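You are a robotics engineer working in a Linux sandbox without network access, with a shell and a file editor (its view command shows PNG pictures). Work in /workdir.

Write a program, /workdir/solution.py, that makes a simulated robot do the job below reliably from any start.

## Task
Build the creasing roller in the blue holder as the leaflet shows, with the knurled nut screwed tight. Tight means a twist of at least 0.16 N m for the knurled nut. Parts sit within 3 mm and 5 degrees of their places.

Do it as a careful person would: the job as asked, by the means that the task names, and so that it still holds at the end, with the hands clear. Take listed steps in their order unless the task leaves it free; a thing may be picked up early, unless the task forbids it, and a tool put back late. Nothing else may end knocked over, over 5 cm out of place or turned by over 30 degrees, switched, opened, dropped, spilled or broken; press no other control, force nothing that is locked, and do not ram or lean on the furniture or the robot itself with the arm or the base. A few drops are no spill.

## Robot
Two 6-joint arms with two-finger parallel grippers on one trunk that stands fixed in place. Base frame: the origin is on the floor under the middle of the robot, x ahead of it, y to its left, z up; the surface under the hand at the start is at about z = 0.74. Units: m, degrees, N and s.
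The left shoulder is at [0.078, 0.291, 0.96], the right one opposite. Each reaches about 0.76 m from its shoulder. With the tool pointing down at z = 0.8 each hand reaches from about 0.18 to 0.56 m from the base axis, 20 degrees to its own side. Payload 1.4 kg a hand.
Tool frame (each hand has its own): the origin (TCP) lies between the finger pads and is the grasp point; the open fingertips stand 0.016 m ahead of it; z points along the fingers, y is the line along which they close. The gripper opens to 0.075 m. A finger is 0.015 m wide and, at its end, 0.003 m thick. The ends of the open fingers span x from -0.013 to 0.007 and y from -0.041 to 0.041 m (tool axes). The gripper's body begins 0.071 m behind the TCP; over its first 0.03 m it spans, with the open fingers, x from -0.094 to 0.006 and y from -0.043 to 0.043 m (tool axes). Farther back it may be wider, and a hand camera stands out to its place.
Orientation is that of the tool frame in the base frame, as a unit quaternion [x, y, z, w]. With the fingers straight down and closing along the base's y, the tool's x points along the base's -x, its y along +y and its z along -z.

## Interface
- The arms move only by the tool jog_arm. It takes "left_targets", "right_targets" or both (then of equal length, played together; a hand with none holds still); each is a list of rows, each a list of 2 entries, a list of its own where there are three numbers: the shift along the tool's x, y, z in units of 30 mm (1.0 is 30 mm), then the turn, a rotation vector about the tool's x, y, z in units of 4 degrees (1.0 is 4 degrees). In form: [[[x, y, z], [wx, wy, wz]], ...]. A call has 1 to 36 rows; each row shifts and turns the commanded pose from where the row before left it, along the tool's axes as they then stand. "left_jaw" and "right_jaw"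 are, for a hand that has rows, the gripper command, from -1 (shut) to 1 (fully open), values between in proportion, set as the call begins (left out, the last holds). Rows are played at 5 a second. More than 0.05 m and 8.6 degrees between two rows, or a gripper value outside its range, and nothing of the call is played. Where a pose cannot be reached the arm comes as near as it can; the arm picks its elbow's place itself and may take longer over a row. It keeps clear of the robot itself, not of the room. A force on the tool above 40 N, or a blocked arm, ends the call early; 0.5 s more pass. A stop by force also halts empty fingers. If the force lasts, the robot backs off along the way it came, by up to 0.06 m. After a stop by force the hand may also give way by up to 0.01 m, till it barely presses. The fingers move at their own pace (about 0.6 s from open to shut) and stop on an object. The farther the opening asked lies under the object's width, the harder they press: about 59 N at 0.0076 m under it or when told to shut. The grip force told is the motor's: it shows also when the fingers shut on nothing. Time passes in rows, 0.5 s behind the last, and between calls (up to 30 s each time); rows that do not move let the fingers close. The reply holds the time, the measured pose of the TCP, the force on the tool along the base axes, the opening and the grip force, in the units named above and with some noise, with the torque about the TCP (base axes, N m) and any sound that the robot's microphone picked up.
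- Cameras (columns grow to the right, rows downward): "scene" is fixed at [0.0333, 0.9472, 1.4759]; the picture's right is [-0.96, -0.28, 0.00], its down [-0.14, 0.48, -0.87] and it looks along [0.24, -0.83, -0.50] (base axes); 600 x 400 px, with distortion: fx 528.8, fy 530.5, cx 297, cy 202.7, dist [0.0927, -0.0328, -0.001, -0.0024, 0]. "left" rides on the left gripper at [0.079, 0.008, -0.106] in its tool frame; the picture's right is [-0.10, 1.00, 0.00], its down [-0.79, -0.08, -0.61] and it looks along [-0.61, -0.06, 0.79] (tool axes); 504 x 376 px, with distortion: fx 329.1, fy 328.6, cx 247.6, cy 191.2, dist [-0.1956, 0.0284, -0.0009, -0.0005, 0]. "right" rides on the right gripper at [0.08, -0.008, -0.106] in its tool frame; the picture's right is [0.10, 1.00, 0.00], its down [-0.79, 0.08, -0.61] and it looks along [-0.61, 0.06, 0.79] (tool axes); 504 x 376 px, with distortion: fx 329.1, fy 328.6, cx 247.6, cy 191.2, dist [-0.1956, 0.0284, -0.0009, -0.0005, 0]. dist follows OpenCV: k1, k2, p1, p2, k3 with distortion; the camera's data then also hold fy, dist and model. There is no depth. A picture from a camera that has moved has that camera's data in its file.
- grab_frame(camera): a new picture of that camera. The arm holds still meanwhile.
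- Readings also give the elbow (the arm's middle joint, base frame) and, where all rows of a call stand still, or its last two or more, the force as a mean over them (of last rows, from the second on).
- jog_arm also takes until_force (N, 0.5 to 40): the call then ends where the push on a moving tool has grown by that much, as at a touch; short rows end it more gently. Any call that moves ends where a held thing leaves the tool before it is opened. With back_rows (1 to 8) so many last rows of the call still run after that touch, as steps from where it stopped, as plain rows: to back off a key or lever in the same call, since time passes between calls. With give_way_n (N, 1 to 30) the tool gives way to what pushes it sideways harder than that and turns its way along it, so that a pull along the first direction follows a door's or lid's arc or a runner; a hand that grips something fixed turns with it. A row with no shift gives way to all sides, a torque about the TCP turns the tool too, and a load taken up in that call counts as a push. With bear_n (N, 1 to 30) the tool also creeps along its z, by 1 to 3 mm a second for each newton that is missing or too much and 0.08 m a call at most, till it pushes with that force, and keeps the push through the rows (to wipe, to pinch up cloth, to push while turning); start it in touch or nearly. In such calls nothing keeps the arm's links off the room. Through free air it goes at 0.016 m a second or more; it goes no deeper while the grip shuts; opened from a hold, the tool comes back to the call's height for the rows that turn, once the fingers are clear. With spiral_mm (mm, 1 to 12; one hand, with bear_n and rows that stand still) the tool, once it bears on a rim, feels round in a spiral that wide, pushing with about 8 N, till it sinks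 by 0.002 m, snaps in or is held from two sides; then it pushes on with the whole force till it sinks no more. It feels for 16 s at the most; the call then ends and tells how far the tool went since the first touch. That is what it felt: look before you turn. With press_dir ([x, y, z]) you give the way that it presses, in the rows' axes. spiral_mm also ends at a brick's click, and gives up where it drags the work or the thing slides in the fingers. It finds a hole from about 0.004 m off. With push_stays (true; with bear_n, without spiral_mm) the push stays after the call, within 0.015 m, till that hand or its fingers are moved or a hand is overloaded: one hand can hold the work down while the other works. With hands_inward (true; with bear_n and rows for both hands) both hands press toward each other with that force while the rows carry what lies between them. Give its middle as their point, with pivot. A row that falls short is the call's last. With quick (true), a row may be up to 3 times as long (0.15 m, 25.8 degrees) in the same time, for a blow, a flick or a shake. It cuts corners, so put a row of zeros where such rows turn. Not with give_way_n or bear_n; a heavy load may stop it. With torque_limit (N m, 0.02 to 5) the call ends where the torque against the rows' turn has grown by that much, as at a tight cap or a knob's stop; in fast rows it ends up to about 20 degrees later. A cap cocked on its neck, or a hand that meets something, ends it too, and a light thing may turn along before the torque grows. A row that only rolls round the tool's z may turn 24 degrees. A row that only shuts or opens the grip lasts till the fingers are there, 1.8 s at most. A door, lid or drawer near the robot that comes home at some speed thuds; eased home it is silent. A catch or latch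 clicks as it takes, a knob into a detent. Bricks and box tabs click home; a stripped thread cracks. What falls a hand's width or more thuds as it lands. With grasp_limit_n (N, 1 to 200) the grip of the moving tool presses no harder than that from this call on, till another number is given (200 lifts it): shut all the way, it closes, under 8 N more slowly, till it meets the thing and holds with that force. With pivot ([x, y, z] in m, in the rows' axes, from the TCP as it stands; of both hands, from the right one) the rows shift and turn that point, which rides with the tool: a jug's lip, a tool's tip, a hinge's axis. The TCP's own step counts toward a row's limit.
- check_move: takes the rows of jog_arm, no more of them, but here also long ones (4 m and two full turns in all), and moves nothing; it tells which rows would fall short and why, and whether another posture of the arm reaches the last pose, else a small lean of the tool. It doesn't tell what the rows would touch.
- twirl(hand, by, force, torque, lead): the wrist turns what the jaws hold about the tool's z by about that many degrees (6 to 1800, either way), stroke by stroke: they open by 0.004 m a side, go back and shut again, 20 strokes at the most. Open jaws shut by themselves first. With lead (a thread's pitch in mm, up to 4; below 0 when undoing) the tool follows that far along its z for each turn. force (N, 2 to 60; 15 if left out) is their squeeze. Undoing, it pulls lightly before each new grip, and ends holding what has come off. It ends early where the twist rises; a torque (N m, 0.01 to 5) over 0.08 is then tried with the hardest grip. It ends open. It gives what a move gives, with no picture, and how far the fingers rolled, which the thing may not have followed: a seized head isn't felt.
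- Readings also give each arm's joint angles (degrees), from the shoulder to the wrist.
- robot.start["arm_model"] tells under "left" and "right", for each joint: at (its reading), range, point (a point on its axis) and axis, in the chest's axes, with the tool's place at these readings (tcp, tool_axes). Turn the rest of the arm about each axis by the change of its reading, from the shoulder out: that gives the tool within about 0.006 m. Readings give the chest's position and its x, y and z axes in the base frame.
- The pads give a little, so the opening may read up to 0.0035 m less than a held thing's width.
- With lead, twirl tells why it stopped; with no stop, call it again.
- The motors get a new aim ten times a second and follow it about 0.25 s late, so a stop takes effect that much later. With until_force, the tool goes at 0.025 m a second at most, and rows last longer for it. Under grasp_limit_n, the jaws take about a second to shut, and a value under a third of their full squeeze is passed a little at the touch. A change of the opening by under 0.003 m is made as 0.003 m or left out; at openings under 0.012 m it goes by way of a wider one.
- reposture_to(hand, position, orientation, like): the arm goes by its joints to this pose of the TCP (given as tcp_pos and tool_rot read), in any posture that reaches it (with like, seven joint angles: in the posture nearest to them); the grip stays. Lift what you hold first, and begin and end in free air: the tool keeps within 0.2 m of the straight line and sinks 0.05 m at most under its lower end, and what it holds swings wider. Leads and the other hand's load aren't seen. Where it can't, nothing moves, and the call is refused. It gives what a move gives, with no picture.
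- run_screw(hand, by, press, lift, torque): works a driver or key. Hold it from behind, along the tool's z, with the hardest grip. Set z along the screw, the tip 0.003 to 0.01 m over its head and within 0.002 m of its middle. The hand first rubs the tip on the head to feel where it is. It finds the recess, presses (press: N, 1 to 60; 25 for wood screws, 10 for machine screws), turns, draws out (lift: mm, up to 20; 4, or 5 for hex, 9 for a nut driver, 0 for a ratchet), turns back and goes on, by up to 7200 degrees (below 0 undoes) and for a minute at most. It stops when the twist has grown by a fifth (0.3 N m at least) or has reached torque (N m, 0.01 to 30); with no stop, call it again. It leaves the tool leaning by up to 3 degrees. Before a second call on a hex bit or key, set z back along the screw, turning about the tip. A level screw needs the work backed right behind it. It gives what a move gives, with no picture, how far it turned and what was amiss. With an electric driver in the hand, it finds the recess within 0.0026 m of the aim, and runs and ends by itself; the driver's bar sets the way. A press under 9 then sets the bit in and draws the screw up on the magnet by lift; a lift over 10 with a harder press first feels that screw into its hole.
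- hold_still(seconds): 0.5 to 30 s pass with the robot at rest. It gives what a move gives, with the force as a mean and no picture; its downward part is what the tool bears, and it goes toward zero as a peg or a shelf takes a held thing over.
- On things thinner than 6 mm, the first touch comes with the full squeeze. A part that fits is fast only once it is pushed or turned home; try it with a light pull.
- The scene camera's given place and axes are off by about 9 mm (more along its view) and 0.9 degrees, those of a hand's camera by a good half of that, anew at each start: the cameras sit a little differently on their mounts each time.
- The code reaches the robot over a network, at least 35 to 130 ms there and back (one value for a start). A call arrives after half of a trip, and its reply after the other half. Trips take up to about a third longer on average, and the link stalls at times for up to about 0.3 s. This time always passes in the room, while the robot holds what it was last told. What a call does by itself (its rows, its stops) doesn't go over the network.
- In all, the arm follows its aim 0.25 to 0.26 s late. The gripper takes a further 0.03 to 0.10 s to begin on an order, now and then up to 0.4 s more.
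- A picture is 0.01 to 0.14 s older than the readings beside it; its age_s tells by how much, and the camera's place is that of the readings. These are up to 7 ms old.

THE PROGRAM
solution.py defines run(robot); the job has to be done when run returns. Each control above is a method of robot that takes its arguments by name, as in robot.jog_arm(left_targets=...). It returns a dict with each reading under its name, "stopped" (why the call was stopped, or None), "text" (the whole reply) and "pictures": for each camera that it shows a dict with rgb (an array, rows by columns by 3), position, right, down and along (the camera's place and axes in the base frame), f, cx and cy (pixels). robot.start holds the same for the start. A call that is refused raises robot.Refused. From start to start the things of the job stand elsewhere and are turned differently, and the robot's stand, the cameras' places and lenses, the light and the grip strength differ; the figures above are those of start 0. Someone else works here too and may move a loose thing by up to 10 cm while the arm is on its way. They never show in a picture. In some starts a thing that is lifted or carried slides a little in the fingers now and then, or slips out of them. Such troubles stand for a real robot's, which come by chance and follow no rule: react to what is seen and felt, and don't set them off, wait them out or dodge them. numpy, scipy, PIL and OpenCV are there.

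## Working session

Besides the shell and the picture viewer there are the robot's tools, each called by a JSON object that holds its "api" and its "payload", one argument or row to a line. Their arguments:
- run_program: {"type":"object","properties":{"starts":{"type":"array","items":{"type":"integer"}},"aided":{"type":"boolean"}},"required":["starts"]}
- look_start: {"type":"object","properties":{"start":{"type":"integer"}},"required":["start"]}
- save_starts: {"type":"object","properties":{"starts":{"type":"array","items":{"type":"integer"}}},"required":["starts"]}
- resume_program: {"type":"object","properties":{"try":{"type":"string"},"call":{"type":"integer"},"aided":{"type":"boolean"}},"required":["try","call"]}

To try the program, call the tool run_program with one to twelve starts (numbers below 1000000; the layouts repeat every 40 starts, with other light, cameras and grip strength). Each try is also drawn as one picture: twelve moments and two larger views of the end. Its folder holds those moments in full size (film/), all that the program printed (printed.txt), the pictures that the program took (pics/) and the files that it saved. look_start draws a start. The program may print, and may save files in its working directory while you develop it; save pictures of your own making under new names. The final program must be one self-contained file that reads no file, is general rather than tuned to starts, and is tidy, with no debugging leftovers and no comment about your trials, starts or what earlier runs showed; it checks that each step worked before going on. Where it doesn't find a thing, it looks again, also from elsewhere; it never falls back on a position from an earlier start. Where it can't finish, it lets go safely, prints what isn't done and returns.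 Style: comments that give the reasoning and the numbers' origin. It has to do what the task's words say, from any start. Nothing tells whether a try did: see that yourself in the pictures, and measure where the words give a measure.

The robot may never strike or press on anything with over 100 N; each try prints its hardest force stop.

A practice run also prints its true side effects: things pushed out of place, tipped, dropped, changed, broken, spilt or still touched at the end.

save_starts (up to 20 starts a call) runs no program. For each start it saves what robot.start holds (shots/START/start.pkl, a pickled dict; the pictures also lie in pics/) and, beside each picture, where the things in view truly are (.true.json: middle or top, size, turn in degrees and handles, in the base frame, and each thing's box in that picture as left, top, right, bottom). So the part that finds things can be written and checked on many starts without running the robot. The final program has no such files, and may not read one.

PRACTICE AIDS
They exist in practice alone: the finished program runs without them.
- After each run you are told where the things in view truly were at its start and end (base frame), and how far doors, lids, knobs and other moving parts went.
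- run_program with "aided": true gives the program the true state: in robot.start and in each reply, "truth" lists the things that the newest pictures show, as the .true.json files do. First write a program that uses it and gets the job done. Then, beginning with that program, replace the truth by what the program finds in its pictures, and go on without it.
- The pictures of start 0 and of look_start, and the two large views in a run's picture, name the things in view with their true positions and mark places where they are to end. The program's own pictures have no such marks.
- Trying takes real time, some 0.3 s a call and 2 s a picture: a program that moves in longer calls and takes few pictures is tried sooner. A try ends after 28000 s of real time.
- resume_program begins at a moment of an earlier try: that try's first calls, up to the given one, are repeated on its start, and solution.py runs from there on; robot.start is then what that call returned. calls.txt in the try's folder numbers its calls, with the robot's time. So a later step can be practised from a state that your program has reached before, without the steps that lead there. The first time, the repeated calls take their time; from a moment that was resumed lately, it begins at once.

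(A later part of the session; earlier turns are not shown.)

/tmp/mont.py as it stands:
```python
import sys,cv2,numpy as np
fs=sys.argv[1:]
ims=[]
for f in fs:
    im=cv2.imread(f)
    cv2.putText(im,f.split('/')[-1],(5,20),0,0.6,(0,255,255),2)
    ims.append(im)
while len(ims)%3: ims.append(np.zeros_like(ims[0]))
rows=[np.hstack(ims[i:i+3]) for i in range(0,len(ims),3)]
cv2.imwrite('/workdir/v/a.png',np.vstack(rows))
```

```bash
cd /workdir; p=runs/049_start300/pics; python /tmp/mont.py $p/052_left.png $p/058_left.png $p/061_left.png $p/063_left.png $p/068_left.png $p/095_left.png; cat src/d_motion.py
```

```text
# ----------------------------------------------------------------------------------------
# Moving a hand to true poses.
# ----------------------------------------------------------------------------------------
STILL = [[0, 0, 0], [0, 0, 0]]
GAIN = 0.7      # each move scatters by about 0.4 mm, so a miss is not taken out in full


def line(a, b, step=0.02, angle=6.0):
    """Poses along the straight way from a to b, both included."""
    six = gap(a, b)
    count = max(np.linalg.norm(six[:3]) / step, np.degrees(np.linalg.norm(six[3:])) / angle, 1)
    return [moved(a, six * t) for t in np.linspace(0, 1, int(np.ceil(count)) + 1)]


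def hand_balls(opening):
    """Balls (x, y, z, radius) in the tool frame that cover fingers, gripper and camera."""
    fingers = []
    for side in (-1, 1):
        end, base = finger_corners(opening, side).reshape(2, 2, 2, 3)
        for up, across in product(np.linspace(0, 1, 8), np.linspace(0, 1, 8)):
            level = end + up * (base - end)
            fingers.extend(level[0] + across * (level[1] - level[0]))
    rail = [(x, y, -0.078, 0.007) for x, y in product(np.linspace(-0.087, 0, 7),
                                                      np.linspace(-0.04, 0.04, 7))]
    stalk = [(x, 0, -0.128, 0.014) for x in (0.0, 0.02, 0.04, 0.06)]
    return np.vstack([np.c_[fingers, np.zeros(len(fingers))], rail, stalk,
                      [(0.083, 0, -0.122, 0.028), (-0.044, 0, -0.115, 0.036)]])


def carried(frame, balls):
    return np.c_[apply(frame, balls[:, :3]), balls[:, 3]]


def balls_round(kind):
    return np.c_[np.vstack([circle(kind.radius), circle(kind.radius, kind.height)]), np.zeros(48)]


class Held:
    """A thing in the fingers: the tool's pose in its frame, and the opening that it gives."""

    def __init__(self, kind, grip, width):
        self.kind, self.grip, self.width = kind, grip, width

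    def measure(self, photo, tool, standing):
        """Brings the grip up to date with a picture; says whether the thing shows as it should."""
        frame, pad = tool @ inverse(self.grip), apply(self.grip, PAD)
        # Where it was just gripped, its size in the picture tells how deep it sits.
        fit = find_top(photo, self.kind, frame, 0.001 if standing else 1e-5)
        if not standing and (np.linalg.norm(fit.values[:2]) > 0.0003 or fit.support < 0.6):
            # A picture hardly tells a slide down from one toward the camera, but weight makes
            # a thing slide down, by some millimetres, and swing by some degrees on the pads.
            # The long spindle can go much farther than a ring.
            guess, spread = fit.values, np.array([0.0006, 0.0006, 0.003, 0.06])
            if self.kind is SPINDLE:
                guess = find_flange(photo, frame, pad)
                spread += abs(guess[:4])
            fit = fit_top(photo, self.kind, frame, spread, guess, pad)
        self.last = fit.values * (1e3, 1e3, 1e3, 57.3, 1e3), fit.support  # DEV
        if fit.support < 0.5:
            return False
        self.grip = inverse(slid(fit.values, pad)) @ self.grip
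        return True


class Hand:
    """One arm. All poses here are true ones, on the map; the readings stay inside."""

    def __init__(self, robot, name, chart):
        self.robot, self.name, self.chart, self.arm = robot, name, chart, chart.arms[name]
        self.side = 1 if name == "left" else -1
        self.angles, self.play, self.slack = self.arm.zero, np.zeros(6), np.zeros(6)
        self.held = None
        self.misreads = []          # the tool by each picture, seen from the tool as read
        self.read(robot.start)

    def read(self, reply):
        self.reply = reply
        self.opening = reply[self.name + "_opening"]
        *vector, scalar = unit(np.array(reply[self.name + "_tool_rot"]))
        rotation = turn(2 * np.arctan2(np.linalg.norm(vector), scalar) * unit(np.array(vector)))
        # The joint angles are rounded to 0.1 degrees, nearly 1 mm; the tool's place is finer.
        rounded = np.radians(reply[self.name + "_joint angles"])[self.arm.joints]
        self.reading = pose(reply[self.name + "_tcp_pos"], rotation)
        misread = np.median(self.misreads or [np.zeros(3)], 0)
        angles = self.arm.solve(self.reading @ pose(misread), rounded)[0]
        # A motor that turns back first crosses its joint's play.
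        width = abs(Kinematics.USUAL[Kinematics.PLAY]) + np.radians(0.02)
        self.play = np.clip(self.play + (angles - self.angles) / width, -1, 1)
        self.angles = angles
        return reply

    def true_angles(self, angles):
        errors = self.chart.errors(self.name)
        return angles + self.arm.levers(angles, self.play) @ errors + self.slack

    def frames(self, angles):
        """Where the joints and the tool truly are when these angles are read."""
        return self.arm.chain(self.true_angles(angles), self.chart.links[self.name])

    def tool(self, angles):
        return self.frames(angles)[6]

    @property
    def pose(self):
        return self.tool(self.angles)

    @property
    def held_frame(self):
        return self.pose @ inverse(self.held.grip)

    @property
    def load(self):
        """Balls in the tool frame round what the fingers hold."""
        if self.held is None:
            return np.zeros((0, 4))
        return carried(inverse(self.held.grip), balls_round(self.held.kind))

    def reach(self, target, guess, caution=1.0):
        """Joint angles for a true pose, or None if they come near a joint's end."""
        angles, reached = self.arm.solve(target, guess, self.tool)
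        if not reached:
            return None
        both = np.array([angles, self.true_angles(angles)])
        # The straighter the elbow, the farther it is off its reading and the less it follows it.
        read, true = both[:, 2] - Kinematics.STRAIGHT
        steady = min(read, true) > np.radians(6 + 8 * caution) and (
            abs(true - read) < (0.9 - 0.35 * caution) * np.tan(min(read, 1.5)))
        room = caution * np.radians([6, 6, 6, 4, 6, 4])
        inside = np.all((both > self.arm.low + room) & (both < self.arm.high - room))
        return angles if steady and inside else None

    def reach_toward(self, target, guess, caution, most):
        """The same, with the pose drawn in toward the shoulder as reach needs, by most at most."""
        inward = np.append(unit(self.arm.shoulder[:2] - target[:2, 3]), 0)
        for pull in np.arange(0, most + 0.01, 0.02):
            angles = self.reach(pose(pull * inward) @ target, guess, caution)
            if angles is not None:
                return angles
        return None

    def bearing(self, place):
        """Direction of a place from the shoulder, in degrees."""
        return np.degrees(np.arctan2(*(np.asarray(place)[:2] - self.arm.shoulder[:2])[::-1]))

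    def balls(self, angles, shape):
        """Balls round the hand, its wrist and its forearm at these joint angles."""
        frames = self.frames(angles)
        elbow, wrist, knuckle, roll = frames[2:6, :3, 3]
        limb = [(elbow + wrist) / 2, wrist, knuckle, 1.6 * knuckle - 0.6 * roll, roll]
        return np.vstack([carried(frames[6], shape), np.c_[limb, np.full(5, 0.045)]])

    def jog(self, rows, **options):
        """Plays rows, 36 to a call; says whether they all ran."""
        for first in range(0, len(rows), 36):
            reply = self.read(self.robot.jog_arm(
                **{self.name + "_targets": rows[first:first + 36]}, **options))
            if reply["stopped"]:
                note("  stopped:", reply["stopped"])
            # Empty fingers have either gone slack or shut.
            if self.held and (reply[self.name + "_gripper_force"] < 5 or self.opening < 0.005):
                kind, self.held = self.held.kind, None
                raise Slipped(self, kind)
            if reply["stopped"] or "out of reach" in reply["text"]:
                return False
        return True

    def jog_through(self, stops, **options):
        """Runs through joint angles; the first is where the command now stands."""
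        way = stops[:1]
        for a, b in zip(stops, stops[1:]):
            way += list(np.linspace(a, b, int(abs(b - a).max() / np.radians(8)) + 2)[1:])
        tools = [self.arm.chain(angles)[6] for angles in way]
        steps = [inverse(a) @ b for a, b in zip(tools, tools[1:])]
        rows = [[(s[:3, 3] / 0.03).tolist(), (np.degrees(turn_vector(s[:3, :3])) / 4).tolist()]
                for s in steps]
        # After a brisk move the arm needs a moment more to come to rest.
        rests = min(1 + int(abs(way[-1] - way[-2]).max() / np.radians(1.5)), 3)
        return self.jog(rows + [STILL] * rests, **options)

    def follow(self, poses, **options):
        """Runs through true poses; the first is where the command now stands."""
        way = [self.angles]
        for target in poses:
            way.append(self.arm.solve(target, way[-1], self.tool)[0])
        return self.jog_through(way[1:], **options)

    def slide(self, target, step=0.02, **options):
        return self.follow(line(self.pose, target, step), **options)

    def settle(self, target, across=0.0005, along=0.001, tries=6):
        """Creeps up on a pose. The joints stick, so each try adds what is still missing."""
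        for _ in range(tries):
            miss = gap(self.pose, target)
            if (np.hypot(*miss[:2]) < across and abs(miss[2]) < along
                    and np.linalg.norm(miss[3:]) < np.radians(0.6)):
                return
            if not self.slide(moved(self.pose, GAIN * miss)):
                return

    def sink(self, target, step=0.004, push=0.009):
        """Goes down to a pose in short calls; returns how far above it the hand came to rest.

        In free air the hand trails its command by up to 5 mm. Where it trails by more than
        push, it bears on something, with about 1 N for each further millimetre.
        """
        lag = 0.0
        while True:
            before = self.pose
            miss = gap(before, target)
            if miss[2] > -0.0007:
                return -miss[2]
            if lag > push:
                self.slide(raised(before, lag - 0.004))
                return -miss[2]
            shift = GAIN * miss
            shift[2] = max(miss[2] - 0.0005, -step)
            if not self.slide(moved(before, shift), max(step / 3, 0.002)):
                return -gap(self.pose, target)[2]
            lag += gap(before, self.pose)[2] - shift[2]

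    def feel(self, width):
        """Bears down on a rim and spirals till what it holds sinks into the hole."""
        down = (-self.pose[2, :3]).tolist()
        self.jog([STILL] * 3, bear_n=6, spiral_mm=1000 * width, press_dir=down)

    def jaws(self, opening):
        self.held = None
        self.jog([STILL], **{self.name + "_jaw": float(np.clip(2 * opening / WIDE - 1, -1, 1))})

    def photo(self):
        """A new picture, and its view for the map."""
        photo = Photo(self.robot.grab_frame(camera=self.name)["pictures"][self.name])
        tool = photo.camera.pose @ inverse(self.arm.seat)
        self.misreads.append(apply(inverse(self.reading), tool[:3, 3]))
        self.angles = self.arm.solve(tool, self.angles)[0]
        view = View(self.name, self.angles, self.arm.levers(self.angles, self.play),
                    self.slack.copy(), photo.camera, [])
        self.chart.aim(view)
        return photo, view

    def past_fingers(self, photo):
        """The picture without the fingers and the gripper's body."""
        body = np.array(list(product((0.006, -0.09), (-0.07, 0.07), (-0.064, -0.1))))
        for part in (finger_corners(self.opening, -1), finger_corners(self.opening, 1), body):
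            photo = photo.without(apply(self.tool_in(photo), part))
        return photo

    def tool_in(self, photo):
        return photo.camera.pose @ inverse(self.chart.seat(self.name))


# An upright obstacle: a rectangle about a frame's origin, widened by a radius, up to top.
Post = namedtuple("Post", "frame half radius top")
# The robot's own shelf, and the wall on its right.
FIXTURES = [Post(pose(), (0.165, 0.44), 0.0, 0.855), Post(pose((0, -1, 0)), (2, 0.46), 0.0, 2.0)]
LEAFLET_TOP, LEAFLET_LEAN = 1.01, np.radians(28)


def bare_mat(photos):
    """Points on the table, 5 mm apart, and how much bare mat lies round each (m)."""
    mat = False
    for photo in photos:
        points, tones, seen = photo.plan(TABLE, (0.15, -0.6), (0.9, 0.6), 0.005)
        mat = mat | ndimage.binary_opening(has_tint(tones, "mat") & seen, np.ones((2, 2)))
    return points, 0.005 * ndimage.distance_transform_edt(mat)


def leaflet_front(points, bare):
    """(y, x) along the foot of the leaflets: where a wide stretch without mat begins."""
    covered = ndimage.binary_opening(bare == 0, np.ones((14, 16)))      # larger than any part
    covered[points[..., 0] < 0.529], covered[-1] = False, True
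    front = points[np.argmax(covered, 0), 0, 0] - 0.005
    return points[0, :, 1], ndimage.minimum_filter1d(front, 5)


def clearance(balls, posts, front):
    """How near these balls come to anything that stands on the table."""
    x, y, z, radius = balls.T
    edge = np.interp(y, *front)
    nearest = np.maximum((edge - x) * np.cos(LEAFLET_LEAN) + (z - TABLE) * np.sin(LEAFLET_LEAN),
                         z - LEAFLET_TOP)
    for post in posts:
        outside = abs(apply(inverse(post.frame), balls[:, :3])[:, :2]) - post.half
        beside = (np.linalg.norm(np.maximum(outside, 0), axis=1) + np.minimum(outside.max(1), 0)
                  - post.radius)
        above = z - post.top
        nearest = np.minimum(nearest, np.where((beside > 0) & (above > 0), np.hypot(beside, above),
                                               np.maximum(beside, above)))
    return (nearest - radius).min()
```

View /workdir/v/a.png

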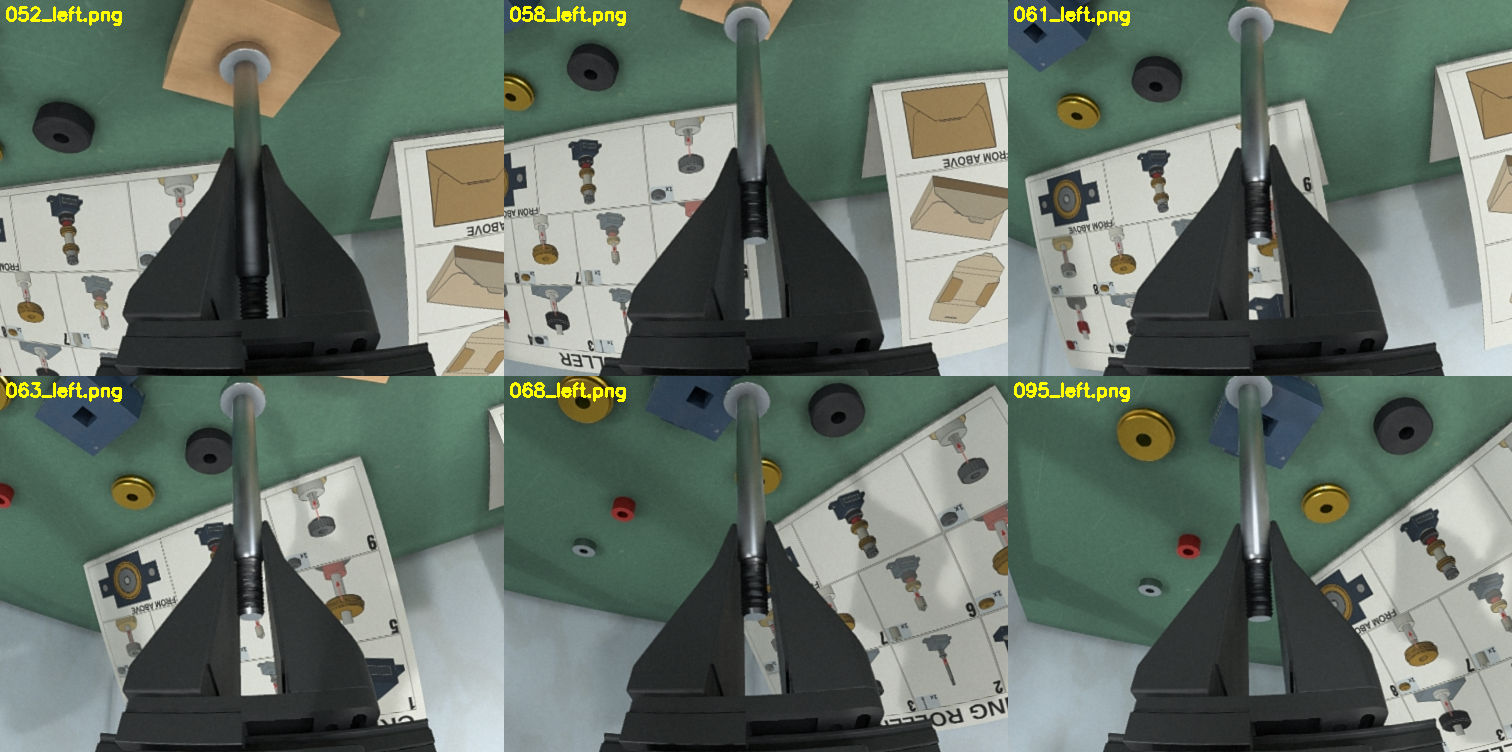

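```bash
cd /workdir; cat src/e_job.py; cat src/a_base.py
```

```text
# ----------------------------------------------------------------------------------------
# The bench: looking it over, getting about on it, choosing grips.
# ----------------------------------------------------------------------------------------
# The left hand's views (x, y, yaw, tilt); the right hand's are their mirror images. Together
# they show all of the mat within reach about three times, from varied postures.
SURVEY = ((0.28, 0.18, -15, 0), (0.44, 0.18, -15, 10), (0.40, 0.12, -75, 10),
          (0.40, 0.36, -90, -10), (0.32, 0.12, 45, 0), (0.40, 0.0, 75, -20),
          (0.44, 0.24, 90, -20))
SURVEY_LEVEL = 0.97             # the fingertips pass 5 cm over the spindle
PARKING = (0.25, 0.38, 1.0)
HANDY = (0.31, 0.0)             # both hands reach here with ease
HOLDER_TOP = TABLE + 0.034
BLOCK_LEVEL, SOCKET_LEVEL = TABLE + BLOCK.height - FOOT, HOLDER_TOP - FOOT      # of the foot's end
TIP_LEVEL = SOCKET_LEVEL + TIP
SPINDLE_GRIP = TIP - 0.068      # low on the shaft, with the tip just clear of the gripper's body
NUT_OPENING = 0.043


def holding(tilt, height):
    """The tool's pose in the frame of an upright thing that it holds at this height."""
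    return pose(height * UP - leaning(tilt) @ PAD, leaning(tilt))


def holding_ring(kind, tilt, spare=0.0025):
    """The same for a ring, with the fingers' lowest corner at least spare over its bottom."""
    slant = np.radians(abs(tilt))
    return holding(tilt, max(spare + 0.005 * np.cos(slant) + 0.006 * np.sin(slant),
                             kind.height / 2))


# pick and place are the yaws (degrees) of the thing's frame where it is taken and put.
Plan = namedtuple("Plan", "cost hand tilt grip opening pick place")


class Bench:
    def __init__(self, robot):
        self.chart = Map(robot.start)
        self.hands = [Hand(robot, name, self.chart) for name in self.chart.arms]
        self.mat = None
        self.front = ((0.0,), (0.53,))      # till the leaflets are seen, they may be that near
        self.holder = None
        self.in_block = True
        self.built = []                     # (radius, top) of what stands in the holder

    # -- Looking ---------------------------------------------------------------------------

    def marks(self, kind):
        """Where things of a kind were seen and not missed since, the best known first."""
        return sorted((m for m in self.chart.marks if m.kind is kind and not m.gone),
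                      key=lambda m: -m.seen)

    def frame(self, mark, z=TABLE):
        return raised(placed(self.chart.place(mark)), z)

    def axis(self, z):
        """The point of the mounted spindle at a level."""
        return self.frame(self.holder, z)[:3, 3]

    def shoot(self, hand):
        photo, view = hand.photo()
        if hand.opening > WIDE - 0.0004:
            self.chart.note_fingertips(hand.name, photo)
        return photo, view

    def search(self, photo):
        boxes = []
        # Under the roller, too little of the holder shows to go by.
        for kind in (BLOCK,) if self.built else (HOLDER, BLOCK):
            known = self.marks(kind)[:1] if self.holder else []
            box = known and trace_box(photo, kind, self.chart.place(known[0]), known=True)
            if not box and not (known and kind is HOLDER):
                box = find_box(photo, kind)
            boxes += [box] if box else []
        return boxes + find_rings(photo)

    def look(self, hand):
        """Takes a picture and brings the map and the hand's own pose up to date with it."""
        photo, view = self.shoot(hand)
        rest, bottom = hand.past_fingers(photo), HOLDER_TOP
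        if hand.held:
            rest = rest.without(carried(hand.tool_in(photo), hand.load)[:, :3], 15)
        for radius, top in self.built:
            rest = rest.without(apply(self.frame(self.holder, 0),
                                      np.vstack([circle(radius, bottom), circle(radius, top)])))
            bottom = top
        self.chart.add(view, rest, self.search(rest))
        hand.slack = view.slack
        return photo

    def lookouts(self, swing=0):
        return [(hand, spun(hand.side * yaw + swing, (x, hand.side * y, SURVEY_LEVEL))
                 @ pose(rotation=leaning(tilt)))
                for hand in self.hands for x, y, yaw, tilt in SURVEY]

    def survey(self):
        shots = []
        for swing in (0, 15):
            for hand, target in self.lookouts(swing):
                if hand.reach(target, hand.arm.zero) is not None:
                    self.travel(hand, target)
                    photo, view = self.shoot(hand)
                    shots.append((hand.past_fingers(photo), view))
            self.chart.calibrate(shots, self.search)
            if self.marks(HOLDER):
                break
        else:
            raise Trouble("the holder is nowhere to be seen")
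        self.holder = self.marks(HOLDER)[0]
        self.mat = bare_mat([photo for photo, _ in shots])
        self.front = leaflet_front(*self.mat)

    def find(self, kind, near):
        """A mark for a thing. If it has none, the views that show near best come first."""
        def offside(lookout):
            eye = lookout[1] @ lookout[0].arm.seat
            return -unit(np.append(near[:2], TABLE) - eye[:3, 3]) @ eye[:3, 2]

        for hand, target in sorted(self.lookouts(), key=offside) + self.lookouts(-15):
            if self.marks(kind):
                break
            if hand.reach(target, hand.arm.zero) is not None:
                note("  hunting", kind.name, hand.name)
                hand.jaws(WIDE)
                self.travel(hand, target)
                self.look(hand)
        if not self.marks(kind):
            raise Trouble("the %s is nowhere to be seen" % kind.name)
        return self.marks(kind)[0]

    def sight(self, hand, mark):
        """Looks for a thing at its mark; returns the mark it has now, or None if it's away."""
        photo = self.look(hand)
        for other, _ in self.chart.views[-1].sightings:
            if (other.kind is mark.kind and
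                    np.linalg.norm((self.chart.place(other) - self.chart.place(mark))[:2]) < 0.005):
                return other
        # Shade or a flat view may hide it from the search, but not from one who knows its circles.
        kind, level = (SPINDLE, BLOCK_LEVEL) if mark.kind is BLOCK else (mark.kind, TABLE)
        fit = find_top(hand.past_fingers(photo), kind, pose(self.frame(mark, level)[:3, 3]))
        note("  second sight", mark.kind.name, mark.gone, fit.support, fit.values * 1e3)
        if fit.support > 0.68:
            return self.chart.renew(mark, fit.values[:2])
        note("  not there", mark.kind.name, self.chart.place(mark))
        mark.gone = True
        return None

    # -- Getting about ---------------------------------------------------------------------

    def posts(self, but=None, spindle=True):
        posts = list(FIXTURES)
        for mark in self.chart.marks:
            if mark.gone or mark is but:
                continue
            frame, kind = self.frame(mark, 0), mark.kind
            if isinstance(kind, Ring):
                posts.append(Post(frame, (0, 0), kind.radius, TABLE + kind.height))
                continue
            posts.append(Post(frame, (kind.half, kind.half), 0, TABLE + kind.height))
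            if kind is BLOCK and self.in_block:
                posts.append(Post(frame, (0, 0), SHAFT_RADIUS, BLOCK_LEVEL + TIP))
            if kind is HOLDER:
                # Its ears run along y, whichever quarter turn the mark has.
                quarters = round(self.chart.place(mark)[2] / (np.pi / 2))
                posts.append(Post(frame @ spun(-90 * quarters), (0.012, 0.052), 0, TABLE + 0.012))
                posts += [Post(frame, (0, 0), radius, top) for radius, top in self.built if spindle]
        return posts

    def overhead(self, hand, angles):
        """A stop that has the hand and its load 3 cm over the spindle's tip, if there is one."""
        tool = hand.tool(angles)
        lowest = carried(tool, np.vstack([hand_balls(WIDE), hand.load]))[:, 2].min()
        found = hand.reach_toward(raised(tool, max(0.935 - lowest, 0)), angles, 1.0, 0.28)
        return [] if found is None else [found]

    def route(self, hand, goal):
        """The way through joint angles to a goal: straight if that is clear, else over the top."""
        shape, posts = np.vstack([hand_balls(hand.opening), hand.load]), self.posts()
        start = hand.angles
        rise, sink = (self.overhead(hand, angles) for angles in (start, goal))

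        def room(angles):
            balls = hand.balls(angles, shape)
            return min(clearance(balls, posts, self.front), balls[:, 2].min() - TABLE)

        enough = min(0.018, 0.8 * room(start), 0.8 * room(goal))
        options = []
        for stops in ([], sink, rise, rise + sink):
            stops, way = [start, *stops, goal], [start]
            for a, b in zip(stops, stops[1:]):
                # Even steps of at most 3 cm and 6 degrees of the tool.
                tools = [hand.arm.chain(a + t * (b - a))[6] for t in np.linspace(0, 1, 7)]
                count = 6 * max(max(np.linalg.norm(g[:3]) / 0.03, np.linalg.norm(g[3:]) / 0.105)
                                for g in map(gap, tools, tools[1:]))
                way += list(np.linspace(a, b, int(count) + 2)[1:])
            options.append((min(room(q) for a, b in zip(way, way[1:])
                                for q in ((a + b) / 2, b)), way))
            if options[-1][0] >= enough:
                break
        least, way = max(options, key=lambda option: option[0])
        if least < min(enough, 0.004) - 0.001:
            raise Trouble("no clear way for the %s hand" % hand.name)
        return way

    def travel(self, hand, target):
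        for other in self.hands:
            if other is not hand:
                self.park(other)
        self.drive(hand, target)

    def drive(self, hand, target):
        goal = hand.reach_toward(target, hand.arm.zero, 0.4, 0.06)
        if goal is None:
            raise Trouble("a place is out of the %s hand's reach" % hand.name)
        hand.slack = np.zeros(6)
        for _ in range(3):
            if hand.jog_through(self.route(hand, goal)):
                return
            hand.slide(raised(hand.pose, 0.02))
        raise Trouble("the %s arm was stopped on its way" % hand.name)

    def park(self, hand):
        target = pose(np.multiply(PARKING, (1, hand.side, 1)), leaning(0))
        if np.linalg.norm(gap(hand.pose, target)[:3]) > 0.04:
            self.drive(hand, target)

    # -- Choosing a grip -------------------------------------------------------------------

    def stance(self, hand, frame, grip, lifts, opening, posts):
        """The cost of working at these heights over a frame with this grip; None if it can't."""
        angles, shape, room = hand.arm.zero, hand_balls(opening), 1.0
        for lift in lifts:
            angles = hand.reach(raised(frame, lift) @ grip, angles)
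            if angles is None:
                return None
            room = min(room, clearance(hand.balls(angles, shape), posts, self.front))
        if room < 0.003:
            return None
        # A bent elbow and a wrist near its middle place the hand best.
        elbow = min(angles[2], hand.true_angles(angles)[2])
        return (max(0.015 - room, 0) / 0.004 + (angles[5] / 1.2) ** 2
                + max(np.radians(50) - elbow, 0) / 0.2)

    def plan_spindle(self, block):
        source, socket = self.frame(block, BLOCK_LEVEL), self.frame(self.holder, SOCKET_LEVEL)
        plans = []
        for hand, tilt in product(self.hands, (15, 25, 35, 45, 55)):
            grip = holding(tilt, SPINDLE_GRIP)
            # The foot fits the socket every quarter turn.
            for yaw in range(0, 90, 15):
                both = []
                for frame, but in ((source, block), (socket, None)):
                    ahead = hand.bearing(frame[:3, 3]) - np.degrees(turn_vector(frame[:3, :3])[2])
                    first = yaw + 90 * np.floor((ahead - yaw) / 90)
                    options = [(self.stance(hand, frame @ spun(a), grip, (0.045, 0), 0.05,
                                            self.posts(but)), a) for a in (first, first + 90)]
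                    both += sorted((cost, a) for cost, a in options if cost is not None)[:1]
                if len(both) == 2:
                    plans.append(Plan(both[0][0] + both[1][0] + tilt / 15, hand, tilt, grip, 0.05,
                                      both[0][1], both[1][1]))
        return min(plans, key=lambda plan: plan.cost, default=None)

    def best_stance(self, hand, place, grip, lifts, opening, posts):
        """(cost, yaw) of the best way to turn the hand about a round thing, or None."""
        best = None
        for offset in (0, 15, -15, 30, -30, 45, -45, 60, -60, 75, -75, 90, -90, 105, -105):
            if best and best[0] < (np.radians(abs(offset)) / 1.2) ** 2:
                break
            yaw = hand.bearing(place) + offset
            cost = self.stance(hand, spun(yaw, place), grip, lifts, opening, posts)
            if cost is not None and (best is None or cost < best[0]):
                best = (cost, yaw)
        return best

    def plan_ring(self, mark, goal, lifts, tilts):
        """The cheapest hand and tilt that take a ring from its mark to a goal, or None."""
        kind, best = mark.kind, None
        # Among close neighbours the fingers open less far.
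        for opening in (2 * kind.radius + 0.02, 2 * kind.radius + 0.009):
            for tilt, hand in product(tilts, self.hands):
                grip, cost = holding_ring(kind, tilt), abs(tilt - 10) / 10
                if best and best.cost < cost:
                    continue
                place = self.best_stance(hand, goal, grip, lifts, opening, self.posts(mark, False))
                pick = place and self.best_stance(hand, self.frame(mark)[:3, 3], grip, (0.05, 0),
                                                  opening, self.posts(mark))
                cost += pick[0] + place[0] if pick else np.inf
                if cost < (best.cost if best else np.inf):
                    best = Plan(cost, hand, tilt, grip, opening, pick[1], place[1])
            if best:
                break
        return best

    def plan_strokes(self):
        """The hand and grip that turn the nut farthest in one go, and the first and last yaw."""
        options, tip, posts = [], self.axis(TIP_LEVEL), self.posts(spindle=False)
        for hand, tilt in product(self.hands, range(10, 45, 5)):
            grip, ends = holding_ring(NUT, tilt, 0.0045), []
            for way in (1, -1):
                yaws = hand.bearing(tip) + way * np.arange(0, 91, 6)
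                fits = [self.stance(hand, spun(yaw, tip), grip, (-NUT_ENTRY,), NUT_OPENING, posts)
                        is not None for yaw in yaws]
                ends.append(yaws[max((fits + [False]).index(False) - 1, 0)])
            options.append((ends[0] - ends[1] - 2 * tilt, hand, grip, *ends))
        return max(options, key=lambda option: (option[3] - option[4] >= 48, option[0]))[1:]

    def free_spot(self, near):
        """The place on the mat nearest to near that has room for a ring and the fingers."""
        points, bare = self.mat
        spots = points[bare > 0.035]
        posts = self.posts()
        for spot in spots[np.argsort(np.linalg.norm(spots[:, :2] - near[:2], axis=1))][::3]:
            if (clearance(np.array([[*spot, 0.0]]), posts, self.front) > 0.055
                    and np.linalg.norm(spot - self.axis(TABLE)) > 0.11):
                return spot
        raise Trouble("there is no room on the mat")
"""Builds the creasing roller: spindle into the holder, six rings on, knurled nut tight.

The arms' readings are off by millimetres and degrees, while the fits leave under a millimetre.
So both hand cameras first look the bench over, and one least-squares fit finds where things
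lie together with each arm's errors. Every later picture goes into that fit, shows whether a
thing is still at its place, and measures how it sits in the fingers. Each part is let go only
where it was felt to sink, and then looked at. The nut is turned in strokes, and the last of
them goes in small steps till the wrist reads well over the twist that is asked.
"""
from collections import namedtuple
from contextlib import suppress
from copy import copy
from functools import partial
from itertools import accumulate, product

import cv2
import numpy as np
from scipy import ndimage

# ----------------------------------------------------------------------------------------
# The job. Sizes (m) and colours were measured on the parts; the order is the leaflet's.
# ----------------------------------------------------------------------------------------
TABLE = 0.74
Ring = namedtuple("Ring", "name tint radius face bore height")      # face: its flat top's radius
FEED_WHEEL = Ring("feed wheel", "black", 0.023, 0.02107, 0.0065, 0.018)
SHORT_SPACER = Ring("short spacer", "red", 0.013, 0.01295, 0.0064, 0.016)
CREASING_WHEEL = Ring("creasing wheel", "gold", 0.024, 0.0209, 0.00647, 0.014)
LONG_SPACER = Ring("long spacer", "grey", 0.013, 0.01297, 0.0064, 0.032)
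COLLAR = Ring("steel collar", "grey", 0.016, 0.0159, 0.00645, 0.012)
NUT = Ring("knurled nut", "grey", 0.0147, 0.01447, 0.00535, 0.015)
STACK = (FEED_WHEEL, SHORT_SPACER, CREASING_WHEEL, LONG_SPACER, CREASING_WHEEL, COLLAR)

Box = namedtuple("Box", "name tint half height")
HOLDER = Box("holder", "blue", 0.0298, 0.0337)
BLOCK = Box("spindle block", "wood", 0.0349, 0.0297)
SOCKET = 0.0076                 # half the width of the holder's square socket

# The spindle, measured up from the end of its square foot.
FOOT, FLANGE, TIP = 0.022, 0.028, 0.1524
FOOT_HALF = 0.007
FLANGE_RADIUS, SHAFT_RADIUS, THREAD_RADIUS, END_RADIUS = 0.01285, 0.006, 0.0049, 0.00395
SPINDLE = Ring("spindle", "grey", FLANGE_RADIUS, FLANGE_RADIUS, 0.0, FLANGE)    # foot and flange
PITCH = 0.0015
NUT_ENTRY = 0.0098              # so far the nut slides over the tip before its thread takes

WIDE = 0.075                    # the gripper's full opening
PAD = np.array([0, 0, 0.011])   # the middle of the fingers' ends, in the tool frame
UP = np.array([0.0, 0.0, 1.0])


class Trouble(Exception):
    """A step that could not be done."""


class Askew(Trouble):
    """What the fingers hold has to be put down and taken anew."""


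class Slipped(Trouble):
    """What the fingers held has left them."""

    def __init__(self, hand, kind):
        super().__init__("the %s slipped out of the fingers" % kind.name)
        self.hand = hand


# ----------------------------------------------------------------------------------------
# Poses are 4 x 4 matrices.
# ----------------------------------------------------------------------------------------
def turn(vector):
    return cv2.Rodrigues(np.asarray(vector, float))[0]


def turn_vector(rotation):
    return cv2.Rodrigues(np.ascontiguousarray(rotation))[0].ravel()


def pose(place=(0, 0, 0), rotation=np.eye(3)):
    result = np.eye(4)
    result[:3, :3], result[:3, 3] = rotation, place
    return result


def squared(axes):
    """The rotation nearest to three rounded axes."""
    u, _, v = np.linalg.svd(np.transpose(axes))
    return u @ v


def inverse(p):
    return pose(-p[:3, :3].T @ p[:3, 3], p[:3, :3].T)


def apply(p, points):
    return np.asarray(points) @ p[:3, :3].T + p[:3, 3]


def nudge(six):
    """The pose of a shift and a rotation vector."""
    return pose(six[:3], turn(six[3:]))


def gap(a, b):
    """Shift and rotation vector, in base axes, that lead from pose a to pose b."""
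    return np.concatenate([b[:3, 3] - a[:3, 3], turn_vector(b[:3, :3] @ a[:3, :3].T)])


def moved(p, six):
    return pose(p[:3, 3] + six[:3], turn(six[3:]) @ p[:3, :3])


def raised(p, height):
    return pose(height * UP) @ p


def spun(degrees, place=(0, 0, 0)):
    """An upright frame, turned about the vertical."""
    return pose(place, turn(np.radians(degrees) * UP))


def leaning(tilt):
    """Tool axes with the fingers pointing down and, by tilt degrees, along +x."""
    return turn([0, -np.radians(tilt), 0]) @ np.diag([-1.0, 1.0, -1.0])


def circle(radius, z=0.0, count=24):
    angle = np.arange(count) * 2 * np.pi / count
    return np.stack([radius * np.cos(angle), radius * np.sin(angle), np.full(count, z)], 1)


def grid(reach, step):
    """Level shifts on a square grid."""
    steps = np.arange(-reach, reach + step / 2, step)
    return np.stack(np.meshgrid(steps, steps, [0]), -1).reshape(-1, 3)


def unit(vectors):
    return vectors / np.linalg.norm(vectors, axis=-1, keepdims=True)


def finger_corners(opening, side):
    """Hull of one finger in the tool frame: thin at its end, flaring toward the rail."""
    corners = np.array([(0.006, 0, 0.016), (0.006, 0.003, 0.016), (-0.006, 0, 0.016),
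                        (-0.006, 0.003, 0.016), (0.006, -0.002, -0.065), (0.006, 0.026, -0.060),
                        (-0.085, -0.002, -0.060), (-0.085, 0.026, -0.060)])
    return (corners + (0, opening / 2, 0)) * (1, side, 1)


# ----------------------------------------------------------------------------------------
# An arm's kinematics, with the errors that lie between its readings and the truth.
# ----------------------------------------------------------------------------------------
class Kinematics:
    """Six joints and the tool as a chain of frames, each with its z along the joint's axis.

    The errors of an arm are 69 numbers: a small shift and turn of each of the 7 frames, the
    camera's seat on the hand, each joint's zero error, its flex under load and its play, and
    a drift of the tool in the base frame, which the joints share out among themselves.
    """
    COUNT, SEAT, PLAY = 69, slice(42, 48), slice(60, 66)
    # What each usually is and how far it may be from that (m, rad, rad per N m), as
    # measured on these arms. The wrist's zero errors reach some degrees.
    USUAL = np.concatenate([np.zeros(54), np.radians([0, 0.05, 0.04, 0.42, 1.25, 0]),
                            np.radians([-0.1, -0.02, -0.01, 0, -0.035, -0.02]), np.zeros(3)])
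    SPREAD = np.concatenate([
        np.tile([0.0008] * 3 + [0.004] * 3, 7), [0.004, 0.004, 0.007] + [0.007] * 3,
        np.radians([0.5, 0.4, 0.4, 3.2, 2.0, 3.4]), np.radians([0.02, 0.05, 0.05, 0.15, 0.3, 0.02]),
        np.radians([0.05] + [0.03] * 5), [0.002, 0.004, 0.003]])
    DROOP = np.radians([0, -0.85, 0])       # the usual turn of the shoulder, in base axes
    # Most of the drift makes up for the zero error of the wrist's pitch, 0.24 m above the
    # tool, so that the tool is off by degrees but only by millimetres (m per rad).
    DRIFT_BY_PITCH = np.array([0.24, 0, -0.05])
    STRAIGHT = np.radians(14)               # the elbow's angle at full stretch
    # Rough masses (kg) between one frame and the next; only their pattern matters.
    MASSES = np.array([0.0, 1.2, 0.9, 0.4, 0.4, 0.7])

    def __init__(self, start, name):
        model, chest = start["arm_model"][name], np.array(start["chest position"])
        self.joints = [i for i, (low, high) in enumerate(model["range"]) if high > low]
        self.zero = np.radians(model["at"])[self.joints]
        self.low, self.high = np.radians(model["range"])[self.joints].T
        frames = [np.eye(4)]
        for i in self.joints:
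            z = unit(np.array(model["axis"][i]))
            x = unit(np.cross(z, np.eye(3)[np.argmin(abs(z))]))
            frames.append(pose(chest + model["point"][i], np.stack([x, np.cross(z, x), z], 1)))
        frames.append(pose(chest + model["tcp"], squared(model["tool_axes"])))
        self.links = [inverse(a) @ b for a, b in zip(frames, frames[1:])]
        self.shoulder = frames[1][:3, 3]
        self.seat = inverse(frames[-1]) @ Camera.place(start["pictures"][name])
        self.usual = self.USUAL.copy()
        self.usual[3:6] = self.DROOP @ frames[1][:3, :3]

    def chain(self, angles, links=None):
        """The frame in which each joint turns, and last the tool's."""
        links = self.links if links is None else links
        cos, sin = np.cos(angles - self.zero), np.sin(angles - self.zero)
        turns = np.tile(np.eye(4), (6, 1, 1))
        turns[:, 0, 0], turns[:, 0, 1], turns[:, 1, 0], turns[:, 1, 1] = cos, -sin, sin, cos
        return np.array(list(accumulate([links[0], *(turns @ links[1:])], np.matmul)))

    @staticmethod
    def slope(frames):
        """How each joint shifts and turns the tool, a row for each."""
        axes = frames[:6, :3, 2]
        return np.hstack([np.cross(axes, frames[6, :3, 3] - frames[:6, :3, 3]), axes])

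    def solve(self, target, angles, tool=None):
        """Joint angles for a pose, found from a guess, and whether they reach it.

        tool(angles) gives the pose that is meant, if that isn't the tool's as it is read.
        """
        last, scale = np.inf, (1, 1, 1, 0.2, 0.2, 0.2)
        for _ in range(25):
            frames = self.chain(angles)
            miss = gap(tool(angles) if tool else frames[6], target) * scale
            if miss @ miss < 1e-10 or abs(last - miss @ miss) < 1e-3 * miss @ miss:
                break
            last, slope = miss @ miss, self.slope(frames) * scale
            step = np.linalg.solve(slope @ slope.T + 1e-5 * np.eye(6), slope @ miss)
            angles = np.clip(angles + step * min(1, 0.5 / abs(step).max()), self.low, self.high)
        return angles, miss @ miss < 1e-8

    def levers(self, angles, play):
        """How far each error turns the joints away from their readings (6 x 69)."""
        frames = self.chain(angles)
        places = frames[:, :3, 3]
        middles = (places[:-1] + places[1:]) / 2
        middles[5] = places[5] + 0.04 * frames[6, :3, 2]
        borne = np.triu(np.tile(self.MASSES, (6, 1)))
        moments = borne @ middles - borne.sum(1, keepdims=True) * places[:6]
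        loads = (frames[:6, :3, 2] * np.cross(moments, -9.81 * UP)).sum(1)
        # Near full stretch, the drift takes a large share from the elbow.
        slope = self.slope(frames)
        shares = (slope @ np.linalg.inv(slope.T @ slope + 0.01 ** 2 * np.eye(6)))[:, :3]
        zeros = np.eye(6) + np.outer(shares @ self.DRIFT_BY_PITCH, np.eye(6)[3])
        return np.hstack([np.zeros((6, 48)), zeros, np.diag(loads), np.diag(play), shares])

    def flawed(self, errors):
        """The links as they truly are."""
        return [link @ nudge(error) for link, error in zip(self.links, errors[:42].reshape(7, 6))]

    def camera(self, errors, view):
        """The camera's true pose, and how each error shifts and turns it (6 x 69)."""
        frames = self.chain(view.angles + view.levers @ errors + view.slack, self.flawed(errors))
        eye = frames[6] @ self.seat @ nudge(errors[self.SEAT])
        frames = np.concatenate([frames, [eye]])
        axes = frames[:, :3, :3].transpose(0, 2, 1)
        slope = np.zeros((8, 6, 6))
        slope[:, :3, :3] = slope[:, 3:, 3:] = axes
        slope[:, 3:, :3] = np.cross(axes, (eye[:3, 3] - frames[:, :3, 3])[:, None])
        by_errors = slope[:6, 5].T @ view.levers
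        by_errors[:, :48] = slope.reshape(48, 6).T
        return eye, by_errors
```

```bash
cd /workdir; cat /tmp/sl.py; ls runs | sed 's/_start.*//' | uniq -c | tr '\n' ' '; echo; sed -n 1,60p runs/048_start218/notes.txt | cut -c1-200
```

```text
import pickle,glob,re,sys,numpy as np
np.set_printoptions(precision=3,suppress=True,linewidth=170)
for f in sorted(glob.glob('/workdir/runs/*/notes.txt')):
    if len(sys.argv)>1 and not any(a in f for a in sys.argv[1:]): continue
    ev=[l for l in open(f) if 'slipped' in l]
    if not ev: continue
    try: L=pickle.load(open(f.replace('notes.txt','log.pkl'),'rb'))
    except Exception as e: continue
    for l in ev:
        i=int(l.split()[0])
        if i>=len(L): continue
        n,k,r=L[i]; h='left' if 'left_targets' in k else 'right'
        j=i
        while j>0 and not (L[j][1].get(h+'_jaw',1)<0.99 and L[j][2].get(h+'_gripper_force',0)>8): j-=1
        g=L[j][2]
        print(f.split('/')[3],i,l.split('the ')[1].split(' slipped')[0],h,'since grasp: calls',i-j,'t %.1f'%(r['clock']-g['clock']),'rise %.3f'%(r[h+'_tcp_pos'][2]-g[h+'_tcp_pos'][2]),'move %.3f'%np.linalg.norm(np.subtract(r[h+'_tcp_pos'],g[h+'_tcp_pos'])[:2]),'F',g[h+'_gripper_force'],(r['stopped'] or '')[:30], 'thud' in r['text'])
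      1 002       1 004       3 005       1 006       1 007       1 008       1 009       1 010       1 011       1 012       1 013       1 014       1 015       1 016       1 017       1 018       1 019       1 020       1 021       1 022       4 023       1 024       1 025       1 026       1 027       8 028       4 029       2 030      12 031      12 032      12 033      12 034      12 041       1 042       1 043       8 044       1 045       6 046       8 047      12 048      12 049 
30 checkpoint 0 None
30 spindle left 1.04 15
40   grasp 0.0109 0.012 59.3
41   held [ 0.89 -0.05 -0.44 -0.   -0.01] 0.9 at [456.19 147.69 746.99] [([0.457, 0.147, 0.824], 0, -88.0)]
42   held [ 0.01 -0.01 -0.   -0.   -0.01] 0.85 at [456.09 147.68 746.94] [([0.457, 0.147, 0.824], 0, -88.0)]
44   stray spindle block
44   held [ 0.05 -0.1   0.   -0.    0.04] 0.775 at [448.54 150.04 783.13] [([0.452, 0.149, 0.861], 2, -88.0)]
46   held [-0.03  0.03  0.   -0.    0.05] 0.775 at [448.7  150.35 795.11] [([0.452, 0.149, 0.872], 2, -88.0)]
48   held [ 0.09  0.04  0.   -0.    0.04] 0.9 at [434.14 113.37 793.59] [([0.436, 0.112, 0.871], 1, -89.0)]
50   held [-0.11 -0.08  0.   -0.    0.02] 0.85 at [419.1   76.32 793.34] [([0.42, 0.076, 0.871], 0, -89.0)]
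52   held [-0.04 -0.03  0.   -0.    0.05] 0.825 at [402.52  38.01 789.63] [([0.403, 0.038, 0.867], 0, -90.0)]
54   held [ 0.09 -0.04  0.   -0.    0.02] 0.8 at [387.11   0.62 789.93] [([0.388, 0.001, 0.867], 0, -79.0)]
59   held [ 0.05 -0.03  0.   -0.    0.03] 0.925 at [385.45   0.06 775.71] [([0.386, 0.0, 0.853], 0, -79.0)]
65   aimed [1.19 0.04 2.58]
72   felt [-0.11 -1.13 -2.68]
76   held [-0.49  0.03 -0.3  -0.04  0.03] 0.9 at [386.77  -0.05 771.48] [([0.387, 0.0, 0.849], 0, -79.0)]
77   held [-0.03 -0.01  0.   -0.    0.03] 0.9 at [386.6    0.05 771.59] [([0.387, 0.0, 0.849], 0, -79.0)]
79   held [-0.25 -0.03 -2.85 -0.57  0.01] 0.85 at [390.26  -2.46 772.72] [([0.39, -0.002, 0.851], 0, -77.0)]
81   held [ 0.01 -0.01  0.   -0.    0.01] 0.875 at [388.16  -0.52 785.06] [([0.389, -0.001, 0.863], 1, -77.0)]
83   held [-0.01 -0.02  0.   -0.    0.  ] 0.875 at [404.56  36.43 788.36] [([0.405, 0.035, 0.866], 1, -76.0)]
85   held [-0.02 -0.01 -0.   -0.   -0.01] 0.95 at [421.62  72.88 789.78] [([0.423, 0.072, 0.868], 1, -76.0)]
87   held [-0.01  0.03  0.   -0.    0.01] 0.875 at [437.66 110.81 788.59] [([0.439, 0.11, 0.867], 1, -76.0)]
89   held [-0.04 -0.04  0.   -0.    0.02] 0.875 at [457.13 147.48 791.63] [([0.458, 0.147, 0.869], 1, -76.0)]
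90   held [-0.    0.    0.   -0.    0.02] 0.9 at [457.15 147.47 791.61] [([0.458, 0.147, 0.869], 1, -76.0)]
92   held [ 0.07  0.02  0.   -0.    0.01] 0.85 at [441.33 111.29 792.45] [([0.443, 0.111, 0.87], 1, -76.0)]
94   held [-0.06 -0.06 -0.   -0.   -0.  ] 0.925 at [422.37  74.74 789.84] [([0.424, 0.074, 0.868], 1, -76.0)]
96   held [ 0.03  0.01  0.   -0.    0.02] 0.85 at [405.11  37.5  789.24] [([0.406, 0.038, 0.867], 1, -77.0)]
98   held [-0.03  0.03  0.   -0.    0.02] 0.825 at [385.94   0.91 790.76] [([0.387, 0.0, 0.869], 1, -77.0)]
98   yaw -43.5 -30.0
99   held [ 0.   -0.01  0.   -0.    0.02] 0.9 at [385.94   0.83 790.82] [([0.387, 0.0, 0.869], 1, -77.0)]
101   held [-0.09  0.05  0.   -0.    0.02] 0.85 at [386.52   0.   789.72] [([0.388, -0.001, 0.868], 1, -90.0)]
106   held [ 0.04 -0.02  0.   -0.    0.03] 0.85 at [385.9   -0.83 776.22] [([0.387, -0.001, 0.854], 1, -91.0)]
112   aimed [-0.63  1.3   1.51]
121   held [ 0.08 -0.04  0.   -0.    0.02] 0.9 at [386.78  -1.03 750.33] [([0.388, 0.0, 0.828], 1, -90.0)]
124   sits spindle 1.0 1.0 [([0.387, 0.0, 0.828], 0, -90.0)]
124 checkpoint 1 None
124 feed wheel left 0.0 10 None
127   second sight feed wheel True 0.25 [-0.53 -1.07  0.    0.   -0.02]
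127   not there feed wheel [0.33 0.17 0.  ]
127   hunting feed wheel left
130   hunting feed wheel right
134   hunting feed wheel left
138 feed wheel left 0.4 10 None
147   grasp 0.0448 0.046 33.6
148   held [ 0.04 -0.04  0.2  -0.   -0.  ] 0.8625 at [250.13 186.37 740.12] [([0.252, 0.187, 0.749], 0, 108.0)]
152   held [ 0.04  0.02 -0.    0.   -0.02] 0.8625 at [413.88  30.75 925.81] [([0.415, 0.031, 0.934], 0, 142.0)]
152   tip True [-0.05 -0.12  0.03] [386.01   0.16 904.4 ] [([0.387, 0.0, 0.828], 0, -90.0)]
157   held [ 0.   -0.01 -0.    0.   -0.02] 0.8625 at [385.83  -0.32 908.45] [([0.387, 0.0, 0.917], 0, 142.0)]
157   aimed [-0.18 -0.38  4.02]
172   down [ 0.35 -1.08] 0.0745
175   sits feed wheel 1.0 1.0 [([0.387, 0.001, 0.789], 0, 142.0)]
175 checkpoint 2 None
175 short spacer right 0.5 15 None
186   grasp 0.0245 0.026 23.4
187   held [-0.46  1.14 -0.21 -0.    0.01] 0.8875 at [ 557.81 -150.96  740.13] [([0.559, -0.151, 0.748], 0, -91.0)]
191   held [ 0.04 -0.03  0.   -0.   -0.  ] 0.875 at [366.45  21.17 929.93] [([0.369, 0.022, 0.937], 1, -65.0)]
191   tip True [-0.1   0.18  0.04] [385.55  -0.48 904.4 ] [([0.387, 0.0, 0.828], 0, -90.0)]
197   held [ 0.01 -0.    0.   -0.   -0.  ] 0.925 at [385.94  -0.65 908.01] [([0.388, 0.001, 0.915], 0, -65.0)]
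198   aimed [ 0.3  -0.32  3.3 ]
211   down [-1.13 -0.14] 0.0756
```

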